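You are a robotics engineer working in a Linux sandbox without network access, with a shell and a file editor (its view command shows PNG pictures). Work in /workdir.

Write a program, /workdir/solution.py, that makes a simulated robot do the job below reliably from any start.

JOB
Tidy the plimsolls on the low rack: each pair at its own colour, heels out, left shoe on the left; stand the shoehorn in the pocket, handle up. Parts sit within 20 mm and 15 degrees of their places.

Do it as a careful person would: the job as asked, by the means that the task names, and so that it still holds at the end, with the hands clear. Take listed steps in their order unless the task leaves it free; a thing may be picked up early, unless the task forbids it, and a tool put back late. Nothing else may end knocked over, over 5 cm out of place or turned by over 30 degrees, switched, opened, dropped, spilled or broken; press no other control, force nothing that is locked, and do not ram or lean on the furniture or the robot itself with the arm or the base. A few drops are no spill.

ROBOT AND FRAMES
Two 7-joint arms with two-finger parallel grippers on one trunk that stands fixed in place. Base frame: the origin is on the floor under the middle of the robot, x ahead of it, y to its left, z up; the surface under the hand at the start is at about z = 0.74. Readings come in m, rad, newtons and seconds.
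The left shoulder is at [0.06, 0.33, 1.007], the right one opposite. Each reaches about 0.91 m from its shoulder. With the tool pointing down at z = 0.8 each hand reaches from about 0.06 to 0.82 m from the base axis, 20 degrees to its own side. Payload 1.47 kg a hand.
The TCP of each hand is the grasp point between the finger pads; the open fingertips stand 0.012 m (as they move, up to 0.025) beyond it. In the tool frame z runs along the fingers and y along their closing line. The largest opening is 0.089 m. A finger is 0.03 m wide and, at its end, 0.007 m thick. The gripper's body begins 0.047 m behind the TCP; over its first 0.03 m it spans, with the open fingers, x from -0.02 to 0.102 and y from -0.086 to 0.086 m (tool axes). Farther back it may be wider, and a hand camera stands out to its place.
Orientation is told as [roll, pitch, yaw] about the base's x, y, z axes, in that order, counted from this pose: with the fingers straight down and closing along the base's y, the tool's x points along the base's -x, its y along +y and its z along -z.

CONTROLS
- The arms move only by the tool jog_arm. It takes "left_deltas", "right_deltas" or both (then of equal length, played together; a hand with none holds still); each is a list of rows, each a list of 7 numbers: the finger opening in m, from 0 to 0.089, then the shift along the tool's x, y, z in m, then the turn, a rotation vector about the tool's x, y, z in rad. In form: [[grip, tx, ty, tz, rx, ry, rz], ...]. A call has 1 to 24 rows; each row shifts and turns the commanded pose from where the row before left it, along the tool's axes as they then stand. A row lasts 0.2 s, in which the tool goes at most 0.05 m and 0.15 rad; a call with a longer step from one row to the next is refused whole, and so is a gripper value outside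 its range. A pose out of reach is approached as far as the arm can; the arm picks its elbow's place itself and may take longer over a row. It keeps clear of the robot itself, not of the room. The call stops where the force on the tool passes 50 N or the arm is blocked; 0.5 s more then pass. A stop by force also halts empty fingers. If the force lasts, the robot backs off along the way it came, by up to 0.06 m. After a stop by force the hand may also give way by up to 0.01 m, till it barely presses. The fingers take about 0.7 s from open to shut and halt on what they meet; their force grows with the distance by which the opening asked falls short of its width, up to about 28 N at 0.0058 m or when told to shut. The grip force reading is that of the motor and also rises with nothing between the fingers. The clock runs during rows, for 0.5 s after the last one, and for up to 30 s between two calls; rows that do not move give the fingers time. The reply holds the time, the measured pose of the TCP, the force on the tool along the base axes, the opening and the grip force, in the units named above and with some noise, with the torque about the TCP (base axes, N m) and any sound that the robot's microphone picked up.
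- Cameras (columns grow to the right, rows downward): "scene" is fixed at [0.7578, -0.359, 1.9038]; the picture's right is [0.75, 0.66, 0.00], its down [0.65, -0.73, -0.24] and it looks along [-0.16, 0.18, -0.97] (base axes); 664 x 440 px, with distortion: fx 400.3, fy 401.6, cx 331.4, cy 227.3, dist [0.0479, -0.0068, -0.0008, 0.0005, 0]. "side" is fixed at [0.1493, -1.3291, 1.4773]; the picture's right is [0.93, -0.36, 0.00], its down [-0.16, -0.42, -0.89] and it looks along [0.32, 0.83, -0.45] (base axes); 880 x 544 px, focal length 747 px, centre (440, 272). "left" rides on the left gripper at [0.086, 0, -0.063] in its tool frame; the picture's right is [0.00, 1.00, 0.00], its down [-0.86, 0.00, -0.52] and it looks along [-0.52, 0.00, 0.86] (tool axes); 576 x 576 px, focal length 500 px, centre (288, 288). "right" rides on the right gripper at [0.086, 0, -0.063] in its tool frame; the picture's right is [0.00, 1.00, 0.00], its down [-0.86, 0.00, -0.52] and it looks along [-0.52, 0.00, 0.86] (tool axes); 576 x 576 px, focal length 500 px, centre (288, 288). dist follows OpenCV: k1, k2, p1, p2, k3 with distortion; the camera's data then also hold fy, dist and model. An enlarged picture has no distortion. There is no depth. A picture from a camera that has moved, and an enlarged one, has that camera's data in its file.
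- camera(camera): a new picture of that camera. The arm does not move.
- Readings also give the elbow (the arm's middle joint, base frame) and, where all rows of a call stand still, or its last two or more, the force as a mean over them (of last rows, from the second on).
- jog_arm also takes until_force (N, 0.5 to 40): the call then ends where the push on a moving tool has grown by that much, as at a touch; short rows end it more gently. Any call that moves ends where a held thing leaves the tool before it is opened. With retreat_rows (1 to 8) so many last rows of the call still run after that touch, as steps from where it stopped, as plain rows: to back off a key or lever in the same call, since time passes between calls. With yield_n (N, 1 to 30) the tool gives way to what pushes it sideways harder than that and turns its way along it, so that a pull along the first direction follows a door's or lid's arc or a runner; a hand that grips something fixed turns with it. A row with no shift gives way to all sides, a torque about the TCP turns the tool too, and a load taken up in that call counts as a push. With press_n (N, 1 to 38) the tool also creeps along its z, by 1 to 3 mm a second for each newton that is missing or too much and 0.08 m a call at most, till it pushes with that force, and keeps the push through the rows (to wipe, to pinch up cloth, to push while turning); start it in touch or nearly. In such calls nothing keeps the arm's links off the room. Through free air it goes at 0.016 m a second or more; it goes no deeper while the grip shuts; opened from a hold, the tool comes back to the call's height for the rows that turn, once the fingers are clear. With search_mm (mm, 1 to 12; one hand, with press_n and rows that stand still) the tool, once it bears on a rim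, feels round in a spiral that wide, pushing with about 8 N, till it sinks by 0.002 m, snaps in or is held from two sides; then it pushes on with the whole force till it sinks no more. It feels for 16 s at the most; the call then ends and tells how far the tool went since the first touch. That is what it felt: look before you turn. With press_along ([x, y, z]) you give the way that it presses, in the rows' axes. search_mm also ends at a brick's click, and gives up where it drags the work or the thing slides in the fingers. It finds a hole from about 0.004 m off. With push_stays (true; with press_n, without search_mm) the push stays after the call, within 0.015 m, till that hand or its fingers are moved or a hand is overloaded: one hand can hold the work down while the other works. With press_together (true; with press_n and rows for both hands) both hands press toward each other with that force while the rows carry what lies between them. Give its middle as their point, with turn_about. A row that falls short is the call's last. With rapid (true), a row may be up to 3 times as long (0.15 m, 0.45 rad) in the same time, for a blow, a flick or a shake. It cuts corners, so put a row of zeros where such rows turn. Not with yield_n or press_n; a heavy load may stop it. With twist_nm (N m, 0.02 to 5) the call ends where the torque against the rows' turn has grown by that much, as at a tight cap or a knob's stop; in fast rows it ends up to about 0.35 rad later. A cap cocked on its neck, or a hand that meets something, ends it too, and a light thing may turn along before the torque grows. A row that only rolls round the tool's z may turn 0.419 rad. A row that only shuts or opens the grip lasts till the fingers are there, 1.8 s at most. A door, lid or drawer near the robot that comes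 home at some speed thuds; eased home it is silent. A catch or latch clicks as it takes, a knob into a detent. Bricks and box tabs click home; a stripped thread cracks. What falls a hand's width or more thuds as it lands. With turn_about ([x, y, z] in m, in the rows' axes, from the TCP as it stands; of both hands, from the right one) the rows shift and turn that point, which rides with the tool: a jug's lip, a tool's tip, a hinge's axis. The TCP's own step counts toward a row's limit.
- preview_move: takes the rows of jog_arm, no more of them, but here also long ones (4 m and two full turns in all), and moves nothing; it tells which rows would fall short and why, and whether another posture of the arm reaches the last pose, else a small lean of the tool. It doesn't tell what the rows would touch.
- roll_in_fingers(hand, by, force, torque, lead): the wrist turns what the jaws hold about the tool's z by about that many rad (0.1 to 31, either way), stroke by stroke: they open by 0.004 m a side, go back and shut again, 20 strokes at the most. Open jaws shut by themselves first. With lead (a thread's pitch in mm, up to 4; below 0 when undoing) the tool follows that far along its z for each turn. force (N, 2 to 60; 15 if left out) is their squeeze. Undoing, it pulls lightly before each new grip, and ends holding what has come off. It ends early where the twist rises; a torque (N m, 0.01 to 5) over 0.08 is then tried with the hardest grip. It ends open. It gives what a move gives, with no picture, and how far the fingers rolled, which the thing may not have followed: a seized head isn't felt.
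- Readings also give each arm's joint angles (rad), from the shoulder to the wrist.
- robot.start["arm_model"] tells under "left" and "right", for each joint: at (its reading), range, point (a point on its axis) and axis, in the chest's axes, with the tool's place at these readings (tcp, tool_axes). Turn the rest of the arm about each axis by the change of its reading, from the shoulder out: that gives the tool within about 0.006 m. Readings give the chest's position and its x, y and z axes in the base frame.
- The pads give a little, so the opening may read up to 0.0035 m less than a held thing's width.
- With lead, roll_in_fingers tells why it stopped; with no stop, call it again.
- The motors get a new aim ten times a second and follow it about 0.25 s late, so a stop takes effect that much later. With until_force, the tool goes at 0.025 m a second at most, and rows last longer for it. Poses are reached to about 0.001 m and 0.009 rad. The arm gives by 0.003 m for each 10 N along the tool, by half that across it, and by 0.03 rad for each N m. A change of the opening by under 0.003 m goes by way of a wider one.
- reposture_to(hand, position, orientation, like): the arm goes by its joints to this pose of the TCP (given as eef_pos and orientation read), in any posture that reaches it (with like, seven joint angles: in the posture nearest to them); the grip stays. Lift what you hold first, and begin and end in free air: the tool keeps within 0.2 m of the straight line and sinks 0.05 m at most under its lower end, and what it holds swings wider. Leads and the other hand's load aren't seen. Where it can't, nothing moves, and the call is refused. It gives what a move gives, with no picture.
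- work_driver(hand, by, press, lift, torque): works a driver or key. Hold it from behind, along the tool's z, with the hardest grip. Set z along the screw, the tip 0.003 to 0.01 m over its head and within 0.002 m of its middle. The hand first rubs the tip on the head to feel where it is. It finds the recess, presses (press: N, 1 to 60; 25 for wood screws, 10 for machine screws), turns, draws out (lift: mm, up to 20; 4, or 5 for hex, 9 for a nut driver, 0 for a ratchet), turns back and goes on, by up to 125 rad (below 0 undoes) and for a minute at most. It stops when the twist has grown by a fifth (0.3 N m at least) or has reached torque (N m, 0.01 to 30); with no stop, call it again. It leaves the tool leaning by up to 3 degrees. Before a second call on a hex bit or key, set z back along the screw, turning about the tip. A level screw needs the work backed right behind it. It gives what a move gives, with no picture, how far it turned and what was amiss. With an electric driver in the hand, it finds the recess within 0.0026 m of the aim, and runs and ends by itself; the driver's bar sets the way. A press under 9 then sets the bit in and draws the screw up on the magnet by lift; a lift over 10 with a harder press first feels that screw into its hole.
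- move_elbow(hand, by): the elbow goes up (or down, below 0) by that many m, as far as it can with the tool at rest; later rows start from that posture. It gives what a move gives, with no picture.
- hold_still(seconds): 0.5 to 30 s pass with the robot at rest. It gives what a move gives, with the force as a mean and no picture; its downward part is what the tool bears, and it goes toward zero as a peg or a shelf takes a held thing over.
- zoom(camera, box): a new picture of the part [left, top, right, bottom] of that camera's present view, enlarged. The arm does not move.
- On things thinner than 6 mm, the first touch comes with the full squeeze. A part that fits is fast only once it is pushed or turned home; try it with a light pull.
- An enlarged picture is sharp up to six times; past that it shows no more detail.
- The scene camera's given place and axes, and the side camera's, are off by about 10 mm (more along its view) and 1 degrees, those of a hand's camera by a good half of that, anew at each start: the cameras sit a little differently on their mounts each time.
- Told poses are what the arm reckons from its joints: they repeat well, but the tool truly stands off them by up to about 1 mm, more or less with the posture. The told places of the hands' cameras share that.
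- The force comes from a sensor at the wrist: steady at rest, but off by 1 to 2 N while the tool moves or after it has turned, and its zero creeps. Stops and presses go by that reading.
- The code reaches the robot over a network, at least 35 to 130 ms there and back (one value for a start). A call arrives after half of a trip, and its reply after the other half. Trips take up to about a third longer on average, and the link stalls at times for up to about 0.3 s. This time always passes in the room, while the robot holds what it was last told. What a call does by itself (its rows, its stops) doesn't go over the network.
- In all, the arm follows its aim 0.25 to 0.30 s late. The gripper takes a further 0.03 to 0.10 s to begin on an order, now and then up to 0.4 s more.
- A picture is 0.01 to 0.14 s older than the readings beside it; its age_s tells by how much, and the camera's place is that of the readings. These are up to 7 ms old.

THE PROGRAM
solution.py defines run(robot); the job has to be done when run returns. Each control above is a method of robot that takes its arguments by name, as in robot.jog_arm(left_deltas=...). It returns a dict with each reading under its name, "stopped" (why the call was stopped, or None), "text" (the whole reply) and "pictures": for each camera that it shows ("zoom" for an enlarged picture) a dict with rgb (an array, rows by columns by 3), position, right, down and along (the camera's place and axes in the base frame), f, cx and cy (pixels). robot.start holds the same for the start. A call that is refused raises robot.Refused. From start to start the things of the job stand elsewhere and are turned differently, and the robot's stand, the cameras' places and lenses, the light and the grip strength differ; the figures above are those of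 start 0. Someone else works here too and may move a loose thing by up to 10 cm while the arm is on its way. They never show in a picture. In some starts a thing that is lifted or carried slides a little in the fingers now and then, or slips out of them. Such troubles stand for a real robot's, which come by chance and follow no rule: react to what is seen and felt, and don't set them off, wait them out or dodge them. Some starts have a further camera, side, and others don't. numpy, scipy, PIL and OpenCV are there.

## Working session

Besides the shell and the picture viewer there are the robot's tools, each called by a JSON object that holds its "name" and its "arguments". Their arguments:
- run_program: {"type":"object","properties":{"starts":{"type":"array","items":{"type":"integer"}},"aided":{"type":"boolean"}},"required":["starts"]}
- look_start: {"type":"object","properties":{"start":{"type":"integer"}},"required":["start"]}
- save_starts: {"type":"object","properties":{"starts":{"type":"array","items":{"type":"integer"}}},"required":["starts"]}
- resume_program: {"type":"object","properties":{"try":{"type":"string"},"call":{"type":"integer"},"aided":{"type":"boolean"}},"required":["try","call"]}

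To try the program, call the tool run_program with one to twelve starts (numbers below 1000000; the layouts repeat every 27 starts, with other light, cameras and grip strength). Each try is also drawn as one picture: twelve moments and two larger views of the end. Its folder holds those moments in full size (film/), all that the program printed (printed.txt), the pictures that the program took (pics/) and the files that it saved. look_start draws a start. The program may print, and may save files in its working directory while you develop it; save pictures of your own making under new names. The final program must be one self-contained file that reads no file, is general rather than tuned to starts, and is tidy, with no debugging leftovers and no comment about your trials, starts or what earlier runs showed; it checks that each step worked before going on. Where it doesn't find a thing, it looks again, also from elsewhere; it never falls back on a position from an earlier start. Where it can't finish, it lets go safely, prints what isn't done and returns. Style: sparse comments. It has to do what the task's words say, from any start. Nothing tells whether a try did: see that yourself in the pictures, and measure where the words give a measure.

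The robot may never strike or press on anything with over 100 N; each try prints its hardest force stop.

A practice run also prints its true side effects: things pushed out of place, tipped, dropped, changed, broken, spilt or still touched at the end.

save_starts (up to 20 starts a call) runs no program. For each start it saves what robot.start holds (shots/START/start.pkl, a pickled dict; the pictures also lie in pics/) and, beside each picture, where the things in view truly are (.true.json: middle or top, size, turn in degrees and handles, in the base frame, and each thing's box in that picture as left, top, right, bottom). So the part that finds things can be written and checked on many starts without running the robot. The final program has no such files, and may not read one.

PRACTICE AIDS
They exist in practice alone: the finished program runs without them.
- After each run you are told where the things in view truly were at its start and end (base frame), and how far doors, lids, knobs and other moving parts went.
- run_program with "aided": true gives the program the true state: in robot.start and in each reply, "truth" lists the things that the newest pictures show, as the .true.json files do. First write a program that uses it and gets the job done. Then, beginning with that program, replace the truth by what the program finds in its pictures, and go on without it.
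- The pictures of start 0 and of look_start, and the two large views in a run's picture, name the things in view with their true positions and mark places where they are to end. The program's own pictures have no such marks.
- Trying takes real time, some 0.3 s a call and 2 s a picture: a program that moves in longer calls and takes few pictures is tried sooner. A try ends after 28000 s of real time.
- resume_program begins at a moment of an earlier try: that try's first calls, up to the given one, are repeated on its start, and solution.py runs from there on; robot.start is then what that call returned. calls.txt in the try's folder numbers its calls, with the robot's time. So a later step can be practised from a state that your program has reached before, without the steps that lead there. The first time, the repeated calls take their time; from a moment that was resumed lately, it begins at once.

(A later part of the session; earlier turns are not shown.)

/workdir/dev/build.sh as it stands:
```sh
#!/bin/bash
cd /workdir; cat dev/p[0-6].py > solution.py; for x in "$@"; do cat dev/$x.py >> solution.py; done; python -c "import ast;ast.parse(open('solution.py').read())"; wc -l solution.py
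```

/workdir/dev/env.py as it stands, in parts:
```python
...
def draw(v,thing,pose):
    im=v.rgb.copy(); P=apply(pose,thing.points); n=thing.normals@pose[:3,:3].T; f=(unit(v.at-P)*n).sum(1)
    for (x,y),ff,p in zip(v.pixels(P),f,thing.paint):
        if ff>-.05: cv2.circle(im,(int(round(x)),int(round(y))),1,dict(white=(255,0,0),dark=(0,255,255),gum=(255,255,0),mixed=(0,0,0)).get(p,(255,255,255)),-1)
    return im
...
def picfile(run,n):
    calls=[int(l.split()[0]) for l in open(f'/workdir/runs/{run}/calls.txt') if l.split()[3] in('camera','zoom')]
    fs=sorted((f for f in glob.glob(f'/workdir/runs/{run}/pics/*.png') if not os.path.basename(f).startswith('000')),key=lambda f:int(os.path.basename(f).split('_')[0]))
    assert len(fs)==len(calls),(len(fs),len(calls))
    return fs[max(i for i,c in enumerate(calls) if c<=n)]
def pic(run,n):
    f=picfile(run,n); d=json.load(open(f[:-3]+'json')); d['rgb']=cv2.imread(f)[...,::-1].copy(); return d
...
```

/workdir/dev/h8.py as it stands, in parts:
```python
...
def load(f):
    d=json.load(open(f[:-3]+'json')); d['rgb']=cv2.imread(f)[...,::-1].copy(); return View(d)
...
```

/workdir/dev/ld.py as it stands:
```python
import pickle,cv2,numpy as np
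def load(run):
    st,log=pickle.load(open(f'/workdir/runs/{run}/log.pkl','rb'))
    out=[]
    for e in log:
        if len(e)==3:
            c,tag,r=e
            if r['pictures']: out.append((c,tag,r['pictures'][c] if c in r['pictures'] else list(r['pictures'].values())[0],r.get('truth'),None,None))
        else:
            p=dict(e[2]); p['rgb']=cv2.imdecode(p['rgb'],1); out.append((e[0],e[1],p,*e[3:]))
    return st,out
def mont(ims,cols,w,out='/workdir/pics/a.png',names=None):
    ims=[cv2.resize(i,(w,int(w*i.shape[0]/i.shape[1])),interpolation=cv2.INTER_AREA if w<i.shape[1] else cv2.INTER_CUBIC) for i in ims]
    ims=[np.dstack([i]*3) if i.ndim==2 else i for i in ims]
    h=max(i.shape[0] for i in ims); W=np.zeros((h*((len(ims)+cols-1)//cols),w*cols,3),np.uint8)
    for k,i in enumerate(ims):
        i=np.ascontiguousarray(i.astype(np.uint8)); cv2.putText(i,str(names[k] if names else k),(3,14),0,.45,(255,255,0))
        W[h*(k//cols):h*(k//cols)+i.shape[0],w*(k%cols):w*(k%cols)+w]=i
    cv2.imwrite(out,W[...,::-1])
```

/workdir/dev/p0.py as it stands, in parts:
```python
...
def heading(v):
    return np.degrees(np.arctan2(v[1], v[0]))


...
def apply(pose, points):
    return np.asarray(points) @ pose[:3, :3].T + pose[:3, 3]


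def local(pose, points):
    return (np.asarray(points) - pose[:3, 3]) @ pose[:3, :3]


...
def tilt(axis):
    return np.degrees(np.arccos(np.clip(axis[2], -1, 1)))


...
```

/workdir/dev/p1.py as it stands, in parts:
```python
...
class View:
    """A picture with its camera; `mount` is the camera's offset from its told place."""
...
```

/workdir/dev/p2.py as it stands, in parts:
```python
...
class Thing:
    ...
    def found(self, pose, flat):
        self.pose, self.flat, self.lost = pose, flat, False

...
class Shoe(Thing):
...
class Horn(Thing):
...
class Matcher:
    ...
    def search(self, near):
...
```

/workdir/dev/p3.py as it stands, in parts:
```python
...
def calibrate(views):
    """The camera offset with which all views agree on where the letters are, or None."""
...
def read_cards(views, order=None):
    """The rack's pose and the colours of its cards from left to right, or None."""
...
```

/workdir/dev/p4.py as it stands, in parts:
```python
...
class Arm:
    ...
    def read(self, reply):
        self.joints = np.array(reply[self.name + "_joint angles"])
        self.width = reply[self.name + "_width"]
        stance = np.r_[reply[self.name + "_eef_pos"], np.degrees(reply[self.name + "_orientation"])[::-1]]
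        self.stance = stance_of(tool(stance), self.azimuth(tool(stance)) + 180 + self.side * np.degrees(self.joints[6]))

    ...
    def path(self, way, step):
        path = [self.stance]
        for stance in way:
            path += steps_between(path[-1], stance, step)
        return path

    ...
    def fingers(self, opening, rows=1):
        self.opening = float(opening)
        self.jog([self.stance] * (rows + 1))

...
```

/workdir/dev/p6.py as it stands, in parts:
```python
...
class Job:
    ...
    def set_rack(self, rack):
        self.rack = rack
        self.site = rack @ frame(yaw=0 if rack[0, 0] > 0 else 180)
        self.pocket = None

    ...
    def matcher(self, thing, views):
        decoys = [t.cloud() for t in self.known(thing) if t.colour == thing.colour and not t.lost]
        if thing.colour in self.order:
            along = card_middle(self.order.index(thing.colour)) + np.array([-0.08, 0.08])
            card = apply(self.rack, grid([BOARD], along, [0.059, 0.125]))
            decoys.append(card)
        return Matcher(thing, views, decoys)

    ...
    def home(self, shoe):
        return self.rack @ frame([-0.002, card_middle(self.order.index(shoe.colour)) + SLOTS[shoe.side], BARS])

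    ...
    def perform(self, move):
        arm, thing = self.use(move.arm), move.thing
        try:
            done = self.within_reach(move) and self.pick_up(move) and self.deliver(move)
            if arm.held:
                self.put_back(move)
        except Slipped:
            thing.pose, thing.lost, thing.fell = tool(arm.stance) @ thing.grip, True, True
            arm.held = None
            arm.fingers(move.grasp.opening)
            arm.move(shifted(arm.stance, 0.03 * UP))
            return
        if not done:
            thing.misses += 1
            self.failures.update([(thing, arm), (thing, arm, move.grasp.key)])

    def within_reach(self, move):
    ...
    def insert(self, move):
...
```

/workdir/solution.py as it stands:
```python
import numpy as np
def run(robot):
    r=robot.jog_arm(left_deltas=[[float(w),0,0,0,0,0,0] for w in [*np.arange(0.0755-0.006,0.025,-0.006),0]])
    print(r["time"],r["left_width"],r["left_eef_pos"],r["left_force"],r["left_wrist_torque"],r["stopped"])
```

```bash
cd /workdir; python3 - <<'E'
import sys; sys.path.insert(0,'dev'); from sub import *
sub('p6','''        except Slipped:
            thing.pose, thing.lost''','''        except Slipped:
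            print(f"The {thing.name} slipped out of the fingers.")
            thing.pose, thing.lost''')
sub('p6','''        if not done:
            thing.misses += 1
''','''        if not done:
            print(f"The {thing.name} needs another try.")
            thing.misses += 1
''')
E
dev/build.sh; wc solution.py; python3 - <<'E'
import ast,re,collections
s=open('/workdir/solution.py').read(); t=ast.parse(s)
c=collections.Counter(re.findall(r'[A-Za-z_]\w*',s))
names=set()
for n in ast.walk(t):
    if isinstance(n,(ast.FunctionDef,ast.ClassDef)): names.add(n.name)
    if isinstance(n,ast.Name) and isinstance(n.ctx,ast.Store): names.add(n.id)
    if isinstance(n,ast.Attribute) and isinstance(n.ctx,ast.Store): names.add(n.attr)
    if isinstance(n,ast.alias): names.add(n.asname or n.name)
    if isinstance(n,ast.arg): names.add(n.arg)
print([n for n in names if c[n]<2]); print(max(map(len,s.splitlines())))
print([l.strip() for l in s.splitlines() if re.search(r'truth|open\(|trial|debug|print',l)])
for st in (20007,21035,22036,23010,24013,25013,26016,27019,28023,29023,30023,31001): print(st,st%27,end='; ')
E
cp solution.py dev/solution_030.py
```

```text
1583 solution.py
 1583  8658 74681 solution.py
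['run']
120
['print(f"The {thing.name} slipped out of the fingers.")', 'print(f"The {thing.name} needs another try.")', 'print("Not in place: " + ", ".join(undone) if undone else "All plimsolls and the shoehorn are in place.")', 'print("Stopped:", problem)']
20007 0; 21035 2; 22036 4; 23010 6; 24013 10; 25013 11; 26016 15; 27019 19; 28023 24; 29023 25; 30023 26; 31001 5; 
```

{"name": "run_program", "arguments": {"starts": [20007,21035,22036,23010,24013,25013,26016,27019,28023,29023,30023,31001]}}

```text
start 20007: the program ran to its end; ended at 643 s after 373 calls; force stops 0; side effects: none; picture: runs/030_start20007/film.png
truly, at the start (base frame, m): low plimsoll rack middle [0.575, -0.113, 0.806], turned -89.0 degrees; yellow plimsoll middle [0.568, 0.023, 0.819], turned 2.0 degrees; yellow plimsoll middle [0.57, -0.493, 0.819], turned 179.0 degrees; blue plimsoll middle [0.561, 0.118, 0.819], turned 180.0 degrees; blue plimsoll middle [0.563, 0.195, 0.819], turned 178.0 degrees; pink plimsoll middle [0.558, 0.369, 0.819], turned -177.0 degrees; pink plimsoll middle [0.569, -0.226, 0.819], turned -1.0 degrees; green plimsoll middle [0.57, -0.57, 0.819], turned -177.0 degrees; green plimsoll middle [0.566, 0.29, 0.819], turned 2.0 degrees; orange plimsoll middle [0.568, -0.398, 0.819], turned -179.0 degrees; orange plimsoll middle [0.57, -0.321, 0.819], turned 178.0 degrees; white plimsoll middle [0.567, -0.146, 0.818], turned 179.0 degrees; white plimsoll middle [0.569, -0.054, 0.819], turned -2.0 degrees; shoehorn middle [0.378, -0.403, 0.747], turned -70.0 degrees
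truly, at the end (base frame, m): low plimsoll rack middle [0.575, -0.113, 0.806], turned -89.0 degrees; yellow plimsoll middle [0.562, 0.37, 0.819], turned 2.0 degrees; yellow plimsoll middle [0.563, 0.288, 0.819], turned 0.0 degrees; blue plimsoll middle [0.563, 0.197, 0.819], turned 2.0 degrees; blue plimsoll middle [0.565, 0.117, 0.819], turned -1.0 degrees; pink plimsoll middle [0.564, 0.02, 0.819], turned 1.0 degrees; pink plimsoll middle [0.566, -0.054, 0.819], turned -1.0 degrees; green plimsoll middle [0.567, -0.143, 0.819], turned 2.0 degrees; green plimsoll middle [0.566, -0.23, 0.819], turned 1.0 degrees; orange plimsoll middle [0.57, -0.319, 0.819], turned 2.0 degrees; orange plimsoll middle [0.568, -0.399, 0.819], turned -1.0 degrees; white plimsoll middle [0.57, -0.491, 0.818], turned 2.0 degrees; white plimsoll middle [0.572, -0.574, 0.819], turned -1.0 degrees; shoehorn middle [0.574, -0.646, 0.839], turned -88.0 degrees
The yellow R plimsoll slipped out of the fingers.
All plimsolls and the shoehorn are in place.

start 21035: the program ran to its end; ended at 637 s after 373 calls; force stops 1, the hardest at 50 N; side effects: none; picture: runs/030_start21035/film.png
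truly, at the start (base frame, m): low plimsoll rack middle [0.557, -0.046, 0.806], turned -88.0 degrees; yellow plimsoll middle [0.547, 0.09, 0.819], turned 3.0 degrees; yellow plimsoll middle [0.561, -0.425, 0.819], turned -179.0 degrees; blue plimsoll middle [0.538, 0.184, 0.819], turned -179.0 degrees; blue plimsoll middle [0.538, 0.262, 0.819], turned 180.0 degrees; pink plimsoll middle [0.53, 0.436, 0.819], turned -176.0 degrees; pink plimsoll middle [0.553, -0.159, 0.819], turned 0.0 degrees; green plimsoll middle [0.562, -0.503, 0.819], turned -176.0 degrees; green plimsoll middle [0.539, 0.356, 0.819], turned 4.0 degrees; orange plimsoll middle [0.557, -0.331, 0.819], turned -178.0 degrees; orange plimsoll middle [0.556, -0.253, 0.819], turned 180.0 degrees; white plimsoll middle [0.55, -0.079, 0.818], turned -179.0 degrees; white plimsoll middle [0.55, 0.013, 0.819], turned 0.0 degrees; shoehorn middle [0.315, -0.253, 0.747], turned -91.0 degrees
truly, at the end (base frame, m): low plimsoll rack middle [0.557, -0.046, 0.806], turned -88.0 degrees; yellow plimsoll middle [0.534, 0.438, 0.819], turned 4.0 degrees; yellow plimsoll middle [0.536, 0.356, 0.819], turned 1.0 degrees; blue plimsoll middle [0.538, 0.262, 0.819], turned 2.0 degrees; blue plimsoll middle [0.542, 0.184, 0.819], turned 1.0 degrees; pink plimsoll middle [0.542, 0.088, 0.819], turned 2.0 degrees; pink plimsoll middle [0.548, 0.013, 0.819], turned 0.0 degrees; green plimsoll middle [0.551, -0.078, 0.819], turned 3.0 degrees; green plimsoll middle [0.55, -0.163, 0.819], turned 1.0 degrees; orange plimsoll middle [0.554, -0.253, 0.819], turned 3.0 degrees; orange plimsoll middle [0.557, -0.33, 0.819], turned 1.0 degrees; white plimsoll middle [0.56, -0.425, 0.818], turned 3.0 degrees; white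 plimsoll middle [0.562, -0.506, 0.819], turned 0.0 degrees; shoehorn middle [0.572, -0.579, 0.839], turned -92.0 degrees
All plimsolls and the shoehorn are in place.

start 22036: the program ran to its end; ended at 648 s after 364 calls; force stops 0; side effects: none; picture: runs/030_start22036/film.png
truly, at the start (base frame, m): low plimsoll rack middle [0.609, 0.105, 0.806], turned -93.0 degrees; yellow plimsoll middle [0.611, 0.242, 0.819], turned -1.0 degrees; yellow plimsoll middle [0.582, -0.273, 0.819], turned 176.0 degrees; blue plimsoll middle [0.609, 0.337, 0.819], turned 177.0 degrees; blue plimsoll middle [0.616, 0.414, 0.819], turned 175.0 degrees; pink plimsoll middle [0.622, 0.588, 0.819], turned 180.0 degrees; pink plimsoll middle [0.597, -0.007, 0.819], turned -4.0 degrees; green plimsoll middle [0.578, -0.35, 0.819], turned 179.0 degrees; green plimsoll middle [0.625, 0.508, 0.819], turned -1.0 degrees; orange plimsoll middle [0.586, -0.179, 0.819], turned 177.0 degrees; orange plimsoll middle [0.592, -0.101, 0.819], turned 175.0 degrees; white plimsoll middle [0.6, 0.073, 0.818], turned 176.0 degrees; white plimsoll middle [0.607, 0.165, 0.819], turned -5.0 degrees; shoehorn middle [0.416, -0.213, 0.747], turned -98.0 degrees
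truly, at the end (base frame, m): low plimsoll rack middle [0.609, 0.105, 0.806], turned -93.0 degrees; yellow plimsoll middle [0.624, 0.59, 0.819], turned -2.0 degrees; yellow plimsoll middle [0.621, 0.51, 0.819], turned -4.0 degrees; blue plimsoll middle [0.617, 0.417, 0.819], turned -2.0 degrees; blue plimsoll middle [0.614, 0.337, 0.819], turned -4.0 degrees; pink plimsoll middle [0.607, 0.241, 0.819], turned -2.0 degrees; pink plimsoll middle [0.604, 0.165, 0.819], turned -4.0 degrees; green plimsoll middle [0.599, 0.074, 0.819], turned -2.0 degrees; green plimsoll middle [0.595, -0.006, 0.819], turned -4.0 degrees; orange plimsoll middle [0.591, -0.1, 0.819], turned -2.0 degrees; orange plimsoll middle [0.588, -0.179, 0.819], turned -4.0 degrees; white plimsoll middle [0.583, -0.273, 0.818], turned -2.0 degrees; white plimsoll middle [0.579, -0.352, 0.819], turned -3.0 degrees; shoehorn middle [0.582, -0.426, 0.839], turned -88.0 degrees
All plimsolls and the shoehorn are in place.

start 23010: the program ran to its end; ended at 751 s after 438 calls; force stops 0; side effects: none; picture: runs/030_start23010/film.png
truly, at the start (base frame, m): low plimsoll rack middle [0.536, 0.056, 0.806], turned -90.0 degrees; yellow plimsoll middle [0.53, 0.193, 0.819], turned 2.0 degrees; yellow plimsoll middle [0.53, -0.323, 0.819], turned 179.0 degrees; blue plimsoll middle [0.524, 0.287, 0.819], turned 180.0 degrees; blue plimsoll middle [0.526, 0.365, 0.819], turned 178.0 degrees; pink plimsoll middle [0.523, 0.539, 0.819], turned -177.0 degrees; pink plimsoll middle [0.53, -0.057, 0.819], turned -1.0 degrees; green plimsoll middle [0.53, -0.401, 0.819], turned -177.0 degrees; green plimsoll middle [0.53, 0.459, 0.819], turned 2.0 degrees; orange plimsoll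 middle [0.529, -0.229, 0.819], turned -180.0 degrees; orange plimsoll middle [0.53, -0.151, 0.819], turned 178.0 degrees; white plimsoll middle [0.529, 0.023, 0.818], turned 179.0 degrees; white plimsoll middle [0.531, 0.115, 0.819], turned -2.0 degrees; shoehorn middle [0.371, -0.181, 0.747], turned -75.0 degrees
truly, at the end (base frame, m): low plimsoll rack middle [0.536, 0.056, 0.806], turned -90.0 degrees; yellow plimsoll middle [0.528, 0.541, 0.819], turned 2.0 degrees; yellow plimsoll middle [0.527, 0.459, 0.819], turned -1.0 degrees; blue plimsoll middle [0.528, 0.365, 0.819], turned 1.0 degrees; blue plimsoll middle [0.527, 0.287, 0.819], turned -1.0 degrees; pink plimsoll middle [0.528, 0.194, 0.819], turned 1.0 degrees; pink plimsoll middle [0.528, 0.115, 0.819], turned -2.0 degrees; green plimsoll middle [0.529, 0.025, 0.819], turned 1.0 degrees; green plimsoll middle [0.528, -0.058, 0.819], turned -1.0 degrees; orange plimsoll middle [0.53, -0.15, 0.819], turned 1.0 degrees; orange plimsoll middle [0.529, -0.228, 0.819], turned -2.0 degrees; white plimsoll middle [0.529, -0.322, 0.818], turned 1.0 degrees; white plimsoll middle [0.529, -0.404, 0.819], turned -1.0 degrees; shoehorn middle [0.535, -0.477, 0.839], turned -93.0 degrees
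The shoehorn slipped out of the fingers.
All plimsolls and the shoehorn are in place.

start 24013: the program ran to its end; ended at 780 s after 455 calls; force stops 0; side effects: none; picture: runs/030_start24013/film.png
truly, at the start (base frame, m): low plimsoll rack middle [0.676, 0.206, 0.806], turned -88.0 degrees; yellow plimsoll middle [0.666, 0.342, 0.819], turned 4.0 degrees; yellow plimsoll middle [0.683, -0.174, 0.819], turned -179.0 degrees; blue plimsoll middle [0.656, 0.436, 0.819], turned -178.0 degrees; blue plimsoll middle [0.656, 0.514, 0.819], turned 180.0 degrees; pink plimsoll middle [0.646, 0.688, 0.819], turned -175.0 degrees; pink plimsoll middle [0.674, 0.092, 0.819], turned 1.0 degrees; green plimsoll middle [0.686, -0.251, 0.819], turned -175.0 degrees; green plimsoll middle [0.656, 0.608, 0.819], turned 4.0 degrees; orange plimsoll middle [0.679, -0.079, 0.819], turned -178.0 degrees; orange plimsoll middle [0.678, -0.002, 0.819], turned -180.0 degrees; white plimsoll middle [0.67, 0.172, 0.818], turned -179.0 degrees; white plimsoll middle [0.669, 0.264, 0.819], turned 0.0 degrees; shoehorn middle [0.492, -0.205, 0.747], turned -80.0 degrees
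truly, at the end (base frame, m): low plimsoll rack middle [0.676, 0.206, 0.806], turned -88.0 degrees; yellow plimsoll middle [0.649, 0.688, 0.819], turned 3.0 degrees; yellow plimsoll middle [0.653, 0.61, 0.819], turned 1.0 degrees; blue plimsoll middle [0.655, 0.515, 0.819], turned 3.0 degrees; blue plimsoll middle [0.659, 0.435, 0.819], turned 1.0 degrees; pink plimsoll middle [0.66, 0.34, 0.819], turned 2.0 degrees; pink plimsoll middle [0.665, 0.263, 0.819], turned 0.0 degrees; green plimsoll middle [0.668, 0.171, 0.819], turned 3.0 degrees; green plimsoll middle [0.672, 0.091, 0.819], turned 1.0 degrees; orange plimsoll middle [0.678, 0.0, 0.819], turned 2.0 degrees; orange plimsoll middle [0.68, -0.081, 0.819], turned 2.0 degrees; white plimsoll middle [0.683, -0.176, 0.818], turned 5.0 degrees; white plimsoll middle [0.687, -0.255, 0.819], turned 3.0 degrees; shoehorn middle [0.692, -0.327, 0.839], turned -85.0 degrees
The yellow R plimsoll needs another try.
The blue L plimsoll slipped out of the fingers.
All plimsolls and the shoehorn are in place.

start 25013: the program ran to its end; ended at 653 s after 380 calls; force stops 0; side effects: none; picture: runs/030_start25013/film.png
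truly, at the start (base frame, m): low plimsoll rack middle [0.624, 0.139, 0.806], turned -91.0 degrees; yellow plimsoll middle [0.621, 0.276, 0.819], turned 1.0 degrees; yellow plimsoll middle [0.612, -0.24, 0.819], turned 178.0 degrees; blue plimsoll middle [0.616, 0.37, 0.819], turned 179.0 degrees; blue plimsoll middle [0.619, 0.448, 0.819], turned 177.0 degrees; pink plimsoll middle [0.618, 0.622, 0.819], turned -178.0 degrees; pink plimsoll middle [0.616, 0.026, 0.819], turned -2.0 degrees; green plimsoll middle [0.611, -0.318, 0.819], turned -178.0 degrees; green plimsoll middle [0.624, 0.542, 0.819], turned 1.0 degrees; orange plimsoll middle [0.612, -0.146, 0.819], turned 179.0 degrees; orange plimsoll middle [0.615, -0.068, 0.819], turned 177.0 degrees; white plimsoll middle [0.617, 0.106, 0.818], turned 178.0 degrees; white plimsoll middle [0.62, 0.198, 0.819], turned -3.0 degrees; shoehorn middle [0.442, -0.243, 0.747], turned -119.0 degrees
truly, at the end (base frame, m): low plimsoll rack middle [0.624, 0.139, 0.806], turned -91.0 degrees; yellow plimsoll middle [0.623, 0.624, 0.819], turned 1.0 degrees; yellow plimsoll middle [0.621, 0.542, 0.819], turned -1.0 degrees; blue plimsoll middle [0.621, 0.45, 0.819], turned 1.0 degrees; blue plimsoll middle [0.618, 0.369, 0.819], turned -2.0 degrees; pink plimsoll middle [0.618, 0.275, 0.819], turned -1.0 degrees; pink plimsoll middle [0.615, 0.197, 0.819], turned -2.0 degrees; green plimsoll middle [0.617, 0.108, 0.819], turned 0.0 degrees; green plimsoll middle [0.615, 0.026, 0.819], turned -2.0 degrees; orange plimsoll middle [0.614, -0.066, 0.819], turned 0.0 degrees; orange plimsoll middle [0.614, -0.146, 0.819], turned -1.0 degrees; white plimsoll middle [0.612, -0.241, 0.818], turned -1.0 degrees; white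 plimsoll middle [0.612, -0.32, 0.819], turned -1.0 degrees; shoehorn middle [0.611, -0.393, 0.839], turned -94.0 degrees
All plimsolls and the shoehorn are in place.

start 26016: the program ran to its end; ended at 620 s after 372 calls; force stops 0; side effects: none; picture: runs/030_start26016/film.png
truly, at the start (base frame, m): low plimsoll rack middle [0.559, 0.09, 0.806], turned -87.0 degrees; yellow plimsoll middle [0.546, 0.226, 0.819], turned 5.0 degrees; yellow plimsoll middle [0.571, -0.289, 0.819], turned -178.0 degrees; blue plimsoll middle [0.535, 0.32, 0.819], turned -178.0 degrees; blue plimsoll middle [0.534, 0.398, 0.819], turned -179.0 degrees; pink plimsoll middle [0.522, 0.571, 0.819], turned -175.0 degrees; pink plimsoll middle [0.558, -0.024, 0.819], turned 2.0 degrees; green plimsoll middle [0.574, -0.367, 0.819], turned -175.0 degrees; green plimsoll middle [0.533, 0.492, 0.819], turned 5.0 degrees; orange plimsoll middle [0.565, -0.195, 0.819], turned -177.0 degrees; orange plimsoll middle [0.563, -0.118, 0.819], turned -179.0 degrees; white plimsoll middle [0.553, 0.056, 0.818], turned -178.0 degrees; white plimsoll middle [0.551, 0.148, 0.819], turned 1.0 degrees; shoehorn middle [0.358, -0.227, 0.747], turned -83.0 degrees; trail shoe middle [0.914, -0.086, 1.016], turned 180.0 degrees
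truly, at the end (base frame, m): low plimsoll rack middle [0.559, 0.09, 0.806], turned -87.0 degrees; yellow plimsoll middle [0.526, 0.573, 0.819], turned 5.0 degrees; yellow plimsoll middle [0.531, 0.491, 0.819], turned 2.0 degrees; blue plimsoll middle [0.535, 0.399, 0.819], turned 4.0 degrees; blue plimsoll middle [0.54, 0.32, 0.819], turned 1.0 degrees; pink plimsoll middle [0.544, 0.225, 0.819], turned 4.0 degrees; pink plimsoll middle [0.549, 0.148, 0.819], turned 1.0 degrees; green plimsoll middle [0.553, 0.059, 0.819], turned 4.0 degrees; green plimsoll middle [0.556, -0.024, 0.819], turned 1.0 degrees; orange plimsoll middle [0.56, -0.114, 0.819], turned 5.0 degrees; orange plimsoll middle [0.565, -0.195, 0.819], turned 1.0 degrees; white plimsoll middle [0.57, -0.288, 0.818], turned 4.0 degrees; white plimsoll middle [0.576, -0.37, 0.819], turned 3.0 degrees; shoehorn middle [0.582, -0.442, 0.839], turned -88.0 degrees
All plimsolls and the shoehorn are in place.

start 27019: the program ran to its end; ended at 1256 s after 711 calls; force stops 0; side effects: none; picture: runs/030_start27019/film.png
truly, at the start (base frame, m): low plimsoll rack middle [0.671, -0.018, 0.806], turned -86.0 degrees; yellow plimsoll middle [0.657, 0.119, 0.819], turned 5.0 degrees; yellow plimsoll middle [0.687, -0.396, 0.819], turned -177.0 degrees; blue plimsoll middle [0.645, 0.212, 0.819], turned -177.0 degrees; blue plimsoll middle [0.643, 0.29, 0.819], turned -179.0 degrees; pink plimsoll middle [0.629, 0.464, 0.819], turned -174.0 degrees; pink plimsoll middle [0.671, -0.131, 0.819], turned 2.0 degrees; green plimsoll middle [0.691, -0.474, 0.819], turned -174.0 degrees; green plimsoll middle [0.641, 0.384, 0.819], turned 5.0 degrees; orange plimsoll middle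 [0.68, -0.303, 0.819], turned -176.0 degrees; orange plimsoll middle [0.677, -0.225, 0.819], turned -179.0 degrees; white plimsoll middle [0.666, -0.051, 0.818], turned -178.0 degrees; white plimsoll middle [0.662, 0.041, 0.819], turned 1.0 degrees; shoehorn middle [0.479, -0.272, 0.747], turned -105.0 degrees
truly, at the end (base frame, m): low plimsoll rack middle [0.671, -0.018, 0.806], turned -86.0 degrees; yellow plimsoll middle [0.632, 0.465, 0.819], turned 6.0 degrees; yellow plimsoll middle [0.639, 0.384, 0.819], turned 3.0 degrees; blue plimsoll middle [0.716, 0.307, 0.832], turned -40.0 degrees; blue plimsoll middle [0.648, 0.213, 0.819], turned 3.0 degrees; pink plimsoll middle [0.653, 0.117, 0.819], turned 4.0 degrees; pink plimsoll middle [0.66, 0.041, 0.819], turned 3.0 degrees; green plimsoll middle [0.665, -0.05, 0.819], turned 5.0 degrees; green plimsoll middle [0.672, -0.133, 0.819], turned 4.0 degrees; orange plimsoll middle [0.676, -0.224, 0.819], turned 5.0 degrees; orange plimsoll middle [0.681, -0.303, 0.819], turned 3.0 degrees; white plimsoll middle [0.682, -0.395, 0.818], turned 6.0 degrees; white plimsoll middle [0.692, -0.478, 0.819], turned 4.0 degrees; shoehorn middle [0.699, -0.55, 0.839], turned -83.0 degrees
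The blue L plimsoll slipped out of the fingers.
The blue L plimsoll needs another try.
The blue R plimsoll needs another try.
The blue L plimsoll needs another try.
Not in place: blue L plimsoll

start 28023: the program ran to its end; ended at 782 s after 438 calls; force stops 0; side effects: none; picture: runs/030_start28023/film.png
truly, at the start (base frame, m): low plimsoll rack middle [0.663, 0.128, 0.806], turned -94.0 degrees; yellow plimsoll middle [0.666, 0.265, 0.819], turned -2.0 degrees; yellow plimsoll middle [0.632, -0.249, 0.819], turned 175.0 degrees; blue plimsoll middle [0.666, 0.36, 0.819], turned 176.0 degrees; blue plimsoll middle [0.674, 0.437, 0.819], turned 174.0 degrees; pink plimsoll middle [0.682, 0.611, 0.819], turned 179.0 degrees; pink plimsoll middle [0.649, 0.016, 0.819], turned -5.0 degrees; green plimsoll middle [0.626, -0.327, 0.819], turned 179.0 degrees; green plimsoll middle [0.683, 0.531, 0.819], turned -2.0 degrees; orange plimsoll middle [0.636, -0.155, 0.819], turned 176.0 degrees; orange plimsoll middle [0.644, -0.078, 0.819], turned 174.0 degrees; white plimsoll middle [0.654, 0.096, 0.818], turned 175.0 degrees; white plimsoll middle [0.662, 0.188, 0.819], turned -6.0 degrees; shoehorn middle [0.463, -0.173, 0.747], turned -79.0 degrees
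truly, at the end (base frame, m): low plimsoll rack middle [0.663, 0.128, 0.806], turned -94.0 degrees; yellow plimsoll middle [0.685, 0.613, 0.819], turned -2.0 degrees; yellow plimsoll middle [0.682, 0.53, 0.819], turned -4.0 degrees; blue plimsoll middle [0.676, 0.439, 0.819], turned -2.0 degrees; blue plimsoll middle [0.67, 0.356, 0.819], turned -6.0 degrees; pink plimsoll middle [0.661, 0.265, 0.819], turned -5.0 degrees; pink plimsoll middle [0.659, 0.188, 0.819], turned -5.0 degrees; green plimsoll middle [0.654, 0.098, 0.819], turned -3.0 degrees; green plimsoll middle [0.648, 0.016, 0.819], turned -5.0 degrees; orange plimsoll middle [0.641, -0.075, 0.819], turned -2.0 degrees; orange plimsoll middle [0.637, -0.155, 0.819], turned -4.0 degrees; white plimsoll middle [0.63, -0.249, 0.818], turned -4.0 degrees; white plimsoll middle [0.628, -0.331, 0.819], turned -4.0 degrees; shoehorn middle [0.626, -0.403, 0.839], turned -94.0 degrees
All plimsolls and the shoehorn are in place.

start 29023: the program ran to its end; ended at 736 s after 407 calls; force stops 0; side effects: none; picture: runs/030_start29023/film.png
truly, at the start (base frame, m): low plimsoll rack middle [0.594, -0.126, 0.806], turned 90.0 degrees; yellow plimsoll middle [0.599, -0.263, 0.819], turned -179.0 degrees; yellow plimsoll middle [0.603, 0.253, 0.819], turned -1.0 degrees; blue plimsoll middle [0.605, -0.357, 0.819], turned -1.0 degrees; blue plimsoll middle [0.602, -0.435, 0.819], turned -2.0 degrees; pink plimsoll middle [0.604, -0.609, 0.819], turned 2.0 degrees; pink plimsoll middle [0.601, -0.013, 0.819], turned 178.0 degrees; green plimsoll middle [0.604, 0.331, 0.819], turned 2.0 degrees; green plimsoll middle [0.598, -0.529, 0.819], turned -178.0 degrees; orange plimsoll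 middle [0.604, 0.159, 0.819], turned 0.0 degrees; orange plimsoll middle [0.601, 0.081, 0.819], turned -2.0 degrees; white plimsoll middle [0.602, -0.093, 0.818], turned -1.0 degrees; white plimsoll middle [0.599, -0.185, 0.819], turned 178.0 degrees; shoehorn middle [0.397, -0.277, 0.747], turned -97.0 degrees; trail shoe middle [0.94, 0.068, 1.017], turned -1.0 degrees
truly, at the end (base frame, m): low plimsoll rack middle [0.594, -0.126, 0.806], turned 90.0 degrees; yellow plimsoll middle [0.601, -0.61, 0.819], turned -179.0 degrees; yellow plimsoll middle [0.601, -0.528, 0.819], turned 179.0 degrees; blue plimsoll middle [0.601, -0.435, 0.819], turned -179.0 degrees; blue plimsoll middle [0.6, -0.356, 0.819], turned 178.0 degrees; pink plimsoll middle [0.6, -0.26, 0.819], turned -179.0 degrees; pink plimsoll middle [0.602, -0.181, 0.819], turned 178.0 degrees; green plimsoll middle [0.601, -0.096, 0.819], turned -179.0 degrees; green plimsoll middle [0.602, -0.009, 0.819], turned 178.0 degrees; orange plimsoll middle [0.602, 0.08, 0.819], turned 180.0 degrees; orange plimsoll middle [0.602, 0.159, 0.819], turned 178.0 degrees; white plimsoll middle [0.602, 0.253, 0.818], turned -178.0 degrees; white plimsoll middle [0.603, 0.332, 0.819], turned 178.0 degrees; shoehorn middle [0.601, 0.408, 0.839], turned 98.0 degrees
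All plimsolls and the shoehorn are in place.

start 30023: the program ran to its end; ended at 762 s after 429 calls; force stops 0; side effects: none; picture: runs/030_start30023/film.png
truly, at the start (base frame, m): low plimsoll rack middle [0.59, 0.167, 0.806], turned 89.0 degrees; yellow plimsoll middle [0.593, 0.03, 0.819], turned -179.0 degrees; yellow plimsoll middle [0.605, 0.546, 0.819], turned -2.0 degrees; blue plimsoll middle [0.598, -0.065, 0.819], turned -2.0 degrees; blue plimsoll middle [0.594, -0.142, 0.819], turned -3.0 degrees; pink plimsoll middle [0.593, -0.316, 0.819], turned 1.0 degrees; pink plimsoll middle [0.599, 0.28, 0.819], turned 178.0 degrees; green plimsoll middle [0.607, 0.623, 0.819], turned 1.0 degrees; green plimsoll middle [0.588, -0.236, 0.819], turned -179.0 degrees; orange plimsoll middle [0.604, 0.451, 0.819], turned -1.0 degrees; orange plimsoll middle [0.601, 0.374, 0.819], turned -3.0 degrees; white plimsoll middle [0.598, 0.2, 0.818], turned -2.0 degrees; white plimsoll middle [0.594, 0.108, 0.819], turned 177.0 degrees; shoehorn middle [0.438, -0.278, 0.747], turned -92.0 degrees
truly, at the end (base frame, m): low plimsoll rack middle [0.59, 0.167, 0.806], turned 89.0 degrees; yellow plimsoll middle [0.591, -0.318, 0.819], turned -179.0 degrees; yellow plimsoll middle [0.592, -0.236, 0.819], turned 179.0 degrees; blue plimsoll middle [0.592, -0.143, 0.819], turned -180.0 degrees; blue plimsoll middle [0.594, -0.064, 0.819], turned 179.0 degrees; pink plimsoll middle [0.596, 0.032, 0.819], turned 180.0 degrees; pink plimsoll middle [0.597, 0.11, 0.819], turned 179.0 degrees; green plimsoll middle [0.601, 0.2, 0.819], turned -180.0 degrees; green plimsoll middle [0.601, 0.281, 0.819], turned 178.0 degrees; orange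 plimsoll middle [0.603, 0.375, 0.819], turned -180.0 degrees; orange plimsoll middle [0.604, 0.454, 0.819], turned 178.0 degrees; white plimsoll middle [0.605, 0.546, 0.818], turned -180.0 degrees; white plimsoll middle [0.607, 0.629, 0.819], turned 177.0 degrees; shoehorn middle [0.608, 0.7, 0.839], turned 84.0 degrees
The yellow L plimsoll needs another try.
All plimsolls and the shoehorn are in place.

start 31001: the program ran to its end; ended at 633 s after 373 calls; force stops 0; side effects: none; picture: runs/030_start31001/film.png
truly, at the start (base frame, m): low plimsoll rack middle [0.573, 0.062, 0.806], turned -91.0 degrees; yellow plimsoll middle [0.57, 0.199, 0.819], turned 1.0 degrees; yellow plimsoll middle [0.559, -0.317, 0.819], turned 178.0 degrees; blue plimsoll middle [0.565, 0.293, 0.819], turned 178.0 degrees; blue plimsoll middle [0.569, 0.371, 0.819], turned 177.0 degrees; pink plimsoll middle [0.569, 0.545, 0.819], turned -178.0 degrees; pink plimsoll middle [0.565, -0.051, 0.819], turned -2.0 degrees; green plimsoll middle [0.557, -0.395, 0.819], turned -179.0 degrees; green plimsoll middle [0.575, 0.465, 0.819], turned 1.0 degrees; orange plimsoll middle [0.56, -0.223, 0.819], turned 179.0 degrees; orange plimsoll middle [0.563, -0.145, 0.819], turned 177.0 degrees; white plimsoll middle [0.565, 0.029, 0.818], turned 178.0 degrees; white plimsoll middle [0.569, 0.121, 0.819], turned -3.0 degrees; shoehorn middle [0.363, -0.328, 0.747], turned -80.0 degrees
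truly, at the end (base frame, m): low plimsoll rack middle [0.573, 0.062, 0.806], turned -91.0 degrees; yellow plimsoll middle [0.574, 0.547, 0.819], turned 1.0 degrees; yellow plimsoll middle [0.572, 0.465, 0.819], turned -2.0 degrees; blue plimsoll middle [0.57, 0.373, 0.819], turned 0.0 degrees; blue plimsoll middle [0.568, 0.293, 0.819], turned -2.0 degrees; pink plimsoll middle [0.568, 0.199, 0.819], turned -1.0 degrees; pink plimsoll middle [0.566, 0.122, 0.819], turned -3.0 degrees; green plimsoll middle [0.565, 0.03, 0.819], turned 0.0 degrees; green plimsoll middle [0.563, -0.05, 0.819], turned -3.0 degrees; orange plimsoll middle [0.562, -0.144, 0.819], turned 0.0 degrees; orange plimsoll middle [0.56, -0.223, 0.819], turned -2.0 degrees; white plimsoll middle [0.559, -0.316, 0.818], turned 0.0 degrees; white plimsoll middle [0.558, -0.397, 0.819], turned 0.0 degrees; shoehorn middle [0.561, -0.471, 0.839], turned -91.0 degrees
All plimsolls and the shoehorn are in place.
```

View /workdir/runs/030_start27019/film.png

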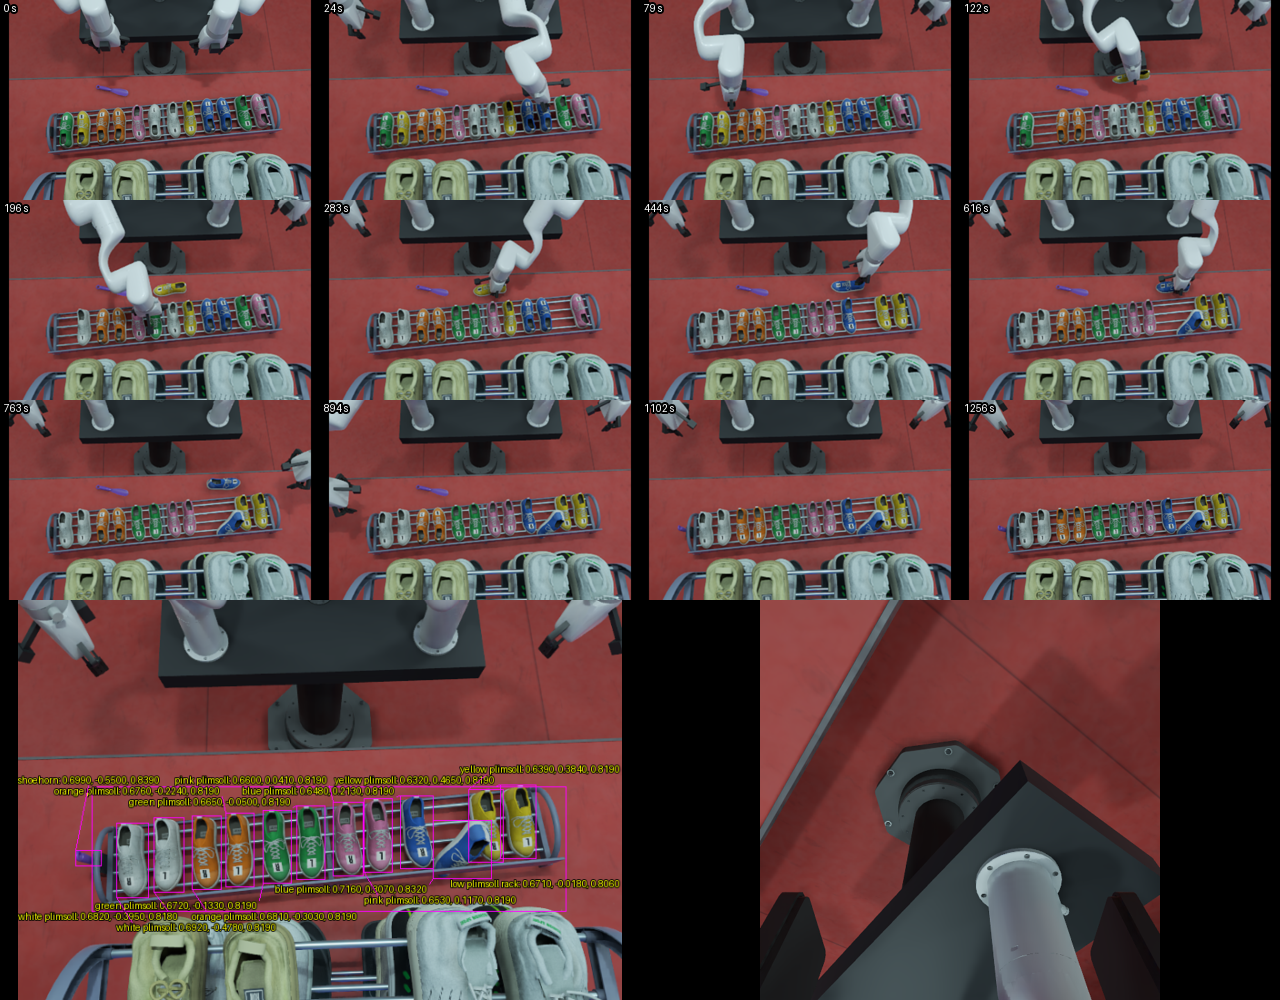

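```bash
cd /workdir; ls runs/030_start27019 runs/030_start27019/film; ls runs/030_start27019/pics | wc -l; head -3 runs/030_start21035/calls.txt; awk 'NF>4' runs/030_start21035/calls.txt | head;  awk 'NF>4' runs/030_start27019/calls.txt | head -20; cat runs/030_start27019/pics/020_*.json
```

```text
runs/030_start27019:
calls.txt
film
film.png
pics
printed.txt
solution.py

runs/030_start27019/film:
00_0s.png
01_24s.png
02_79s.png
03_122s.png
04_196s.png
05_283s.png
06_444s.png
07_616s.png
08_763s.png
09_894s.png
10_1102s.png
11_1256s.png
476
1 0.1 s camera
2 3.4 s jog_arm
3 6.6 s jog_arm
{"position": [0.6081, 0.2793, 1.1291], "right": [0.9963, 0.0869, 0.0004], "down": [0.0864, -0.9909, 0.1032], "along": [0.0094, -0.1028, -0.9947], "f": 499.9, "cx": 288.0, "cy": 288.0, "age_s": 0.08}
```

```bash
cd /workdir/dev; cat > q1.py <<'E'
from env import *
run='030_start27019'
calls=[(int(l.split()[0]),float(l.split()[1])) for l in open(f'/workdir/runs/{run}/calls.txt') if l.split()[3]=='camera']
ns=[n for n,t in calls if float(sys.argv[1])<t<float(sys.argv[2])]
print(ns)
mont([pic(run,n)['rgb'] for n in ns],10,190,names=ns)
E
python3 q1.py 440 720
```

```text
[254, 257, 260, 264, 271, 273, 275, 277, 279, 281, 283, 285, 287, 289, 292, 295, 306, 312, 315, 318, 322, 327, 333, 335, 337, 339, 341, 343, 345, 350, 353, 364, 370, 373, 375, 377, 379, 381, 383, 385, 387, 389, 391, 393, 395, 400, 403, 407, 412]
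```

View /workdir/pics/a.png

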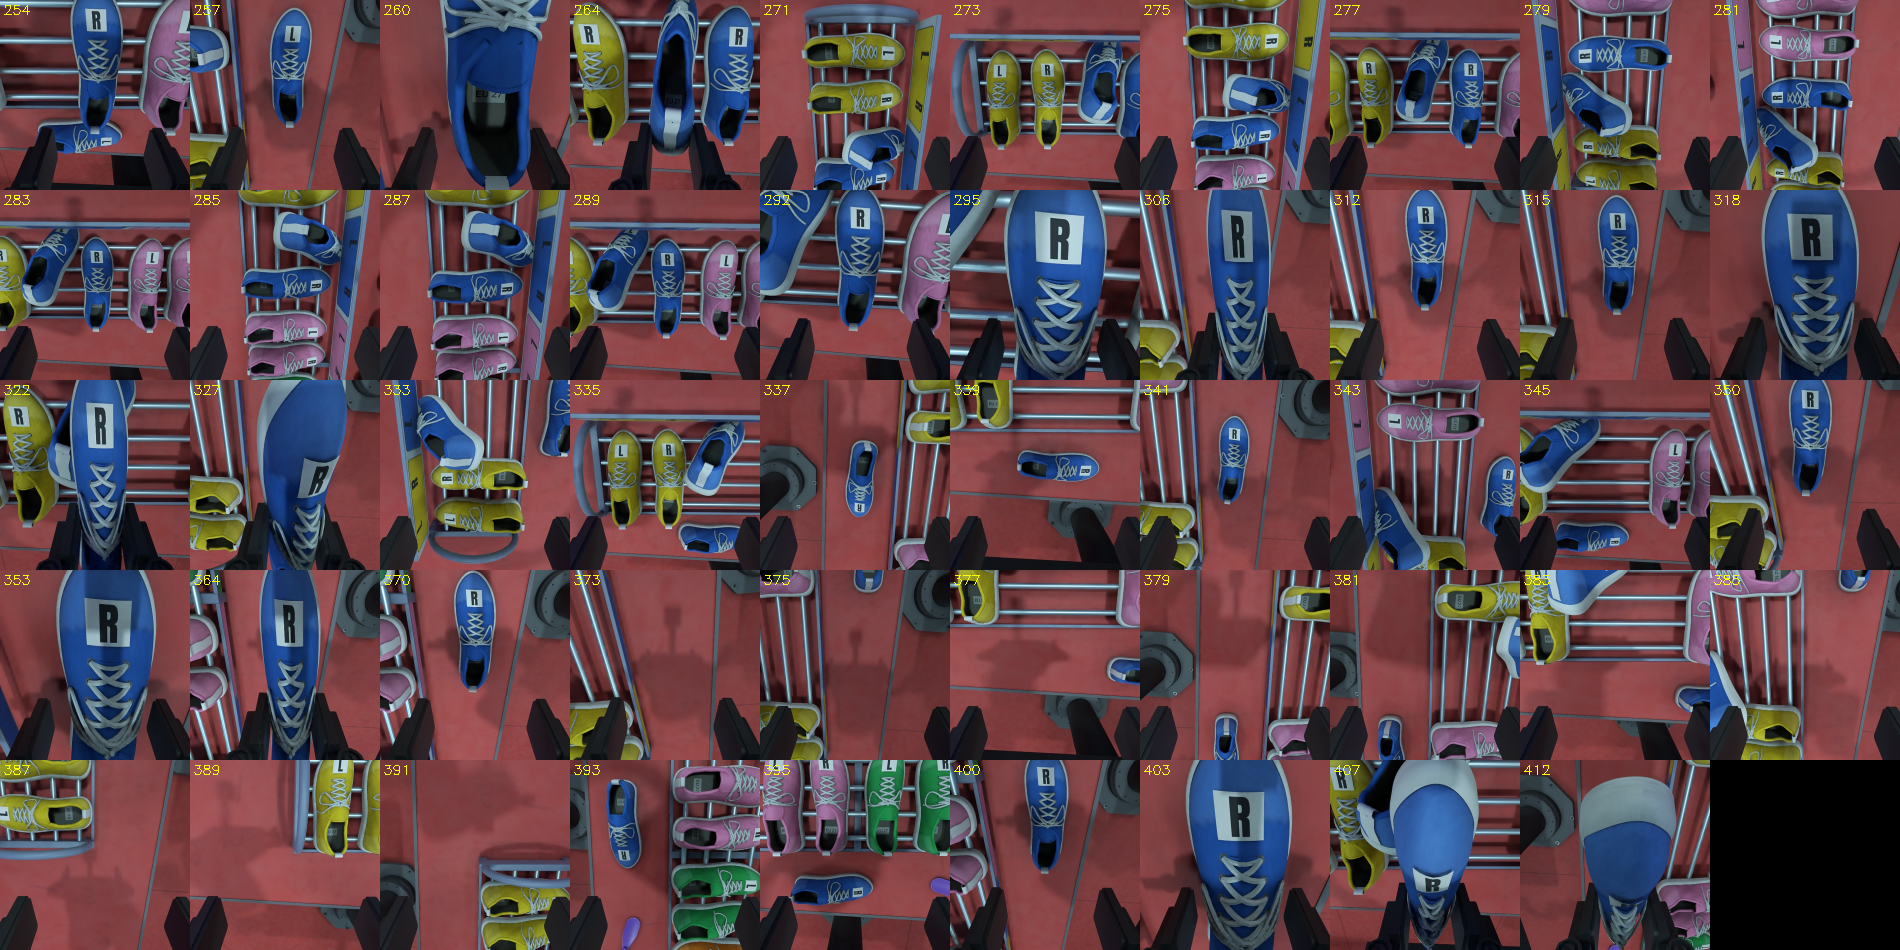

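```bash
cd /workdir/dev; cat >> env.py <<'E'
class CleanRun:
    def __init__(s,run):
        s.run=run; s.calls=[int(l.split()[0]) for l in open(f'/workdir/runs/{run}/calls.txt') if l.split()[3]=='camera']
        s.cam={n:picfile(run,n).split('_')[-1][:-4] for n in s.calls}; s.mount={}; allv=[]
        for h in('left','right'):
            vs=[View(pic(run,n)) for n in [n for n in s.calls if s.cam[n]==h][:6]]; s.mount[h]=calibrate(vs); allv+=vs
        s.rack,s.order=read_cards(allv)
    def view(s,n): return View(pic(s.run,n),s.mount[s.cam[n]])
    def hand(s,n):
        d=pic(s.run,n); v=View(d); T=np.eye(4); T[:3,:3],T[:3,3]=v.told
        d0=json.load(open(f'/workdir/runs/{s.run}/pics/000_{s.cam[n]}.json'))
        return T
E
cat h1.py | head -40; cat > q7.py <<'E'
from env import *
R=CleanRun('030_start27019'); print(R.rack,R.mount)
j=Job.__new__(Job); j.shoes={(c,s):Shoe(c,s) for c in COLOURS for s in SLOTS}; j.horn=Horn(); j.things=[*j.shoes.values(),j.horn]; j.order=R.order; j.set_rack(R.rack)
for s in j.shoes.values(): s.found(j.home(s),True)
b=j.shoes['blue','L']; b.lost=True; ims=[]
for ns in((271,273,275),(277,279,281),(283,285,287),(285,287,289),(279,281,283)):
    vs=[R.view(n) for n in ns]
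    p,l=j.matcher(b,vs).search(j.home(b)[:3,3]); print(ns,local(R.rack,apply(p,b.middle)),heading(p[:,0]),tilt(p[:,0]),tilt(p[:,2]),l)
    ims+=[draw(v,b,p) for v in vs]
mont(ims,6,320)
E
python3 q7.py
```

```text
from g7 import *
def solved(s):
    j=mk(s)
    for t in j.shoes.values(): t.found(j.home(t),True)
    j.horn.found(j.in_pocket(0,0),False)
    return j
if __name__=='__main__':
  for s,at,yaw,rolls in ((11,[.004,.452,.085],158,(129,-129)),(25,[-.009,-.148,.072],-171,(109,-109))):
    for roll in rolls:
      for clear in (0,1):
        j=solved(s); t=j.shoes['pink','L']; t.found(j.site@frame(at,yaw,0,roll),False)
        if s==11: j.shoes['yellow','L'].pose=j.site@frame([-.175,.3,0],-90)
        nb=j.in_the_way(t,t.pose,.04)
        if clear:
            for n in nb: n.pose=None
        p=j.picks(t,t.pose,any_grasps(t)); m=j.table_move(t)
        print(s,roll,local(j.site,t.centre()),[n.name for n in nb],'clear',clear,len(p),m and (m.grasp.key,round(m.cost),tilt(m.goal[:,2]).round()))
[[ 0.9981 -0.0618  0.      0.6648]
 [ 0.0618  0.9981  0.     -0.0059]
 [-0.      0.      1.      0.74  ]
 [ 0.      0.      0.      1.    ]] {'left': array([-0.0054, -0.0033, -0.0014, -0.0027,  0.0061, -0.0055]), 'right': array([-0.001 , -0.0045, -0.0017, -0.0014,  0.0104, -0.003 ])}
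(271, 273, 275) [0.0566 0.298  0.0896] -19.187383898428077 131.84739852123784 43.81260899847617 0.569864636253781
(277, 279, 281) [0.0559 0.2983 0.0848] -16.41023900991971 131.26454534449297 43.99191164084845 0.54004300676266
(283, 285, 287) [0.0503 0.3007 0.0828] -13.819765299903187 140.50144649104948 50.59292098542495 0.5613624368951188
(285, 287, 289) [0.0514 0.2998 0.0819] -14.69001439916614 138.81570855491543 48.88781137583519 0.5648918327737181
(279, 281, 283) [0.0513 0.3045 0.0819] -7.158781690907556 139.26140769970291 49.818146910053194 0.5409309394685892
```

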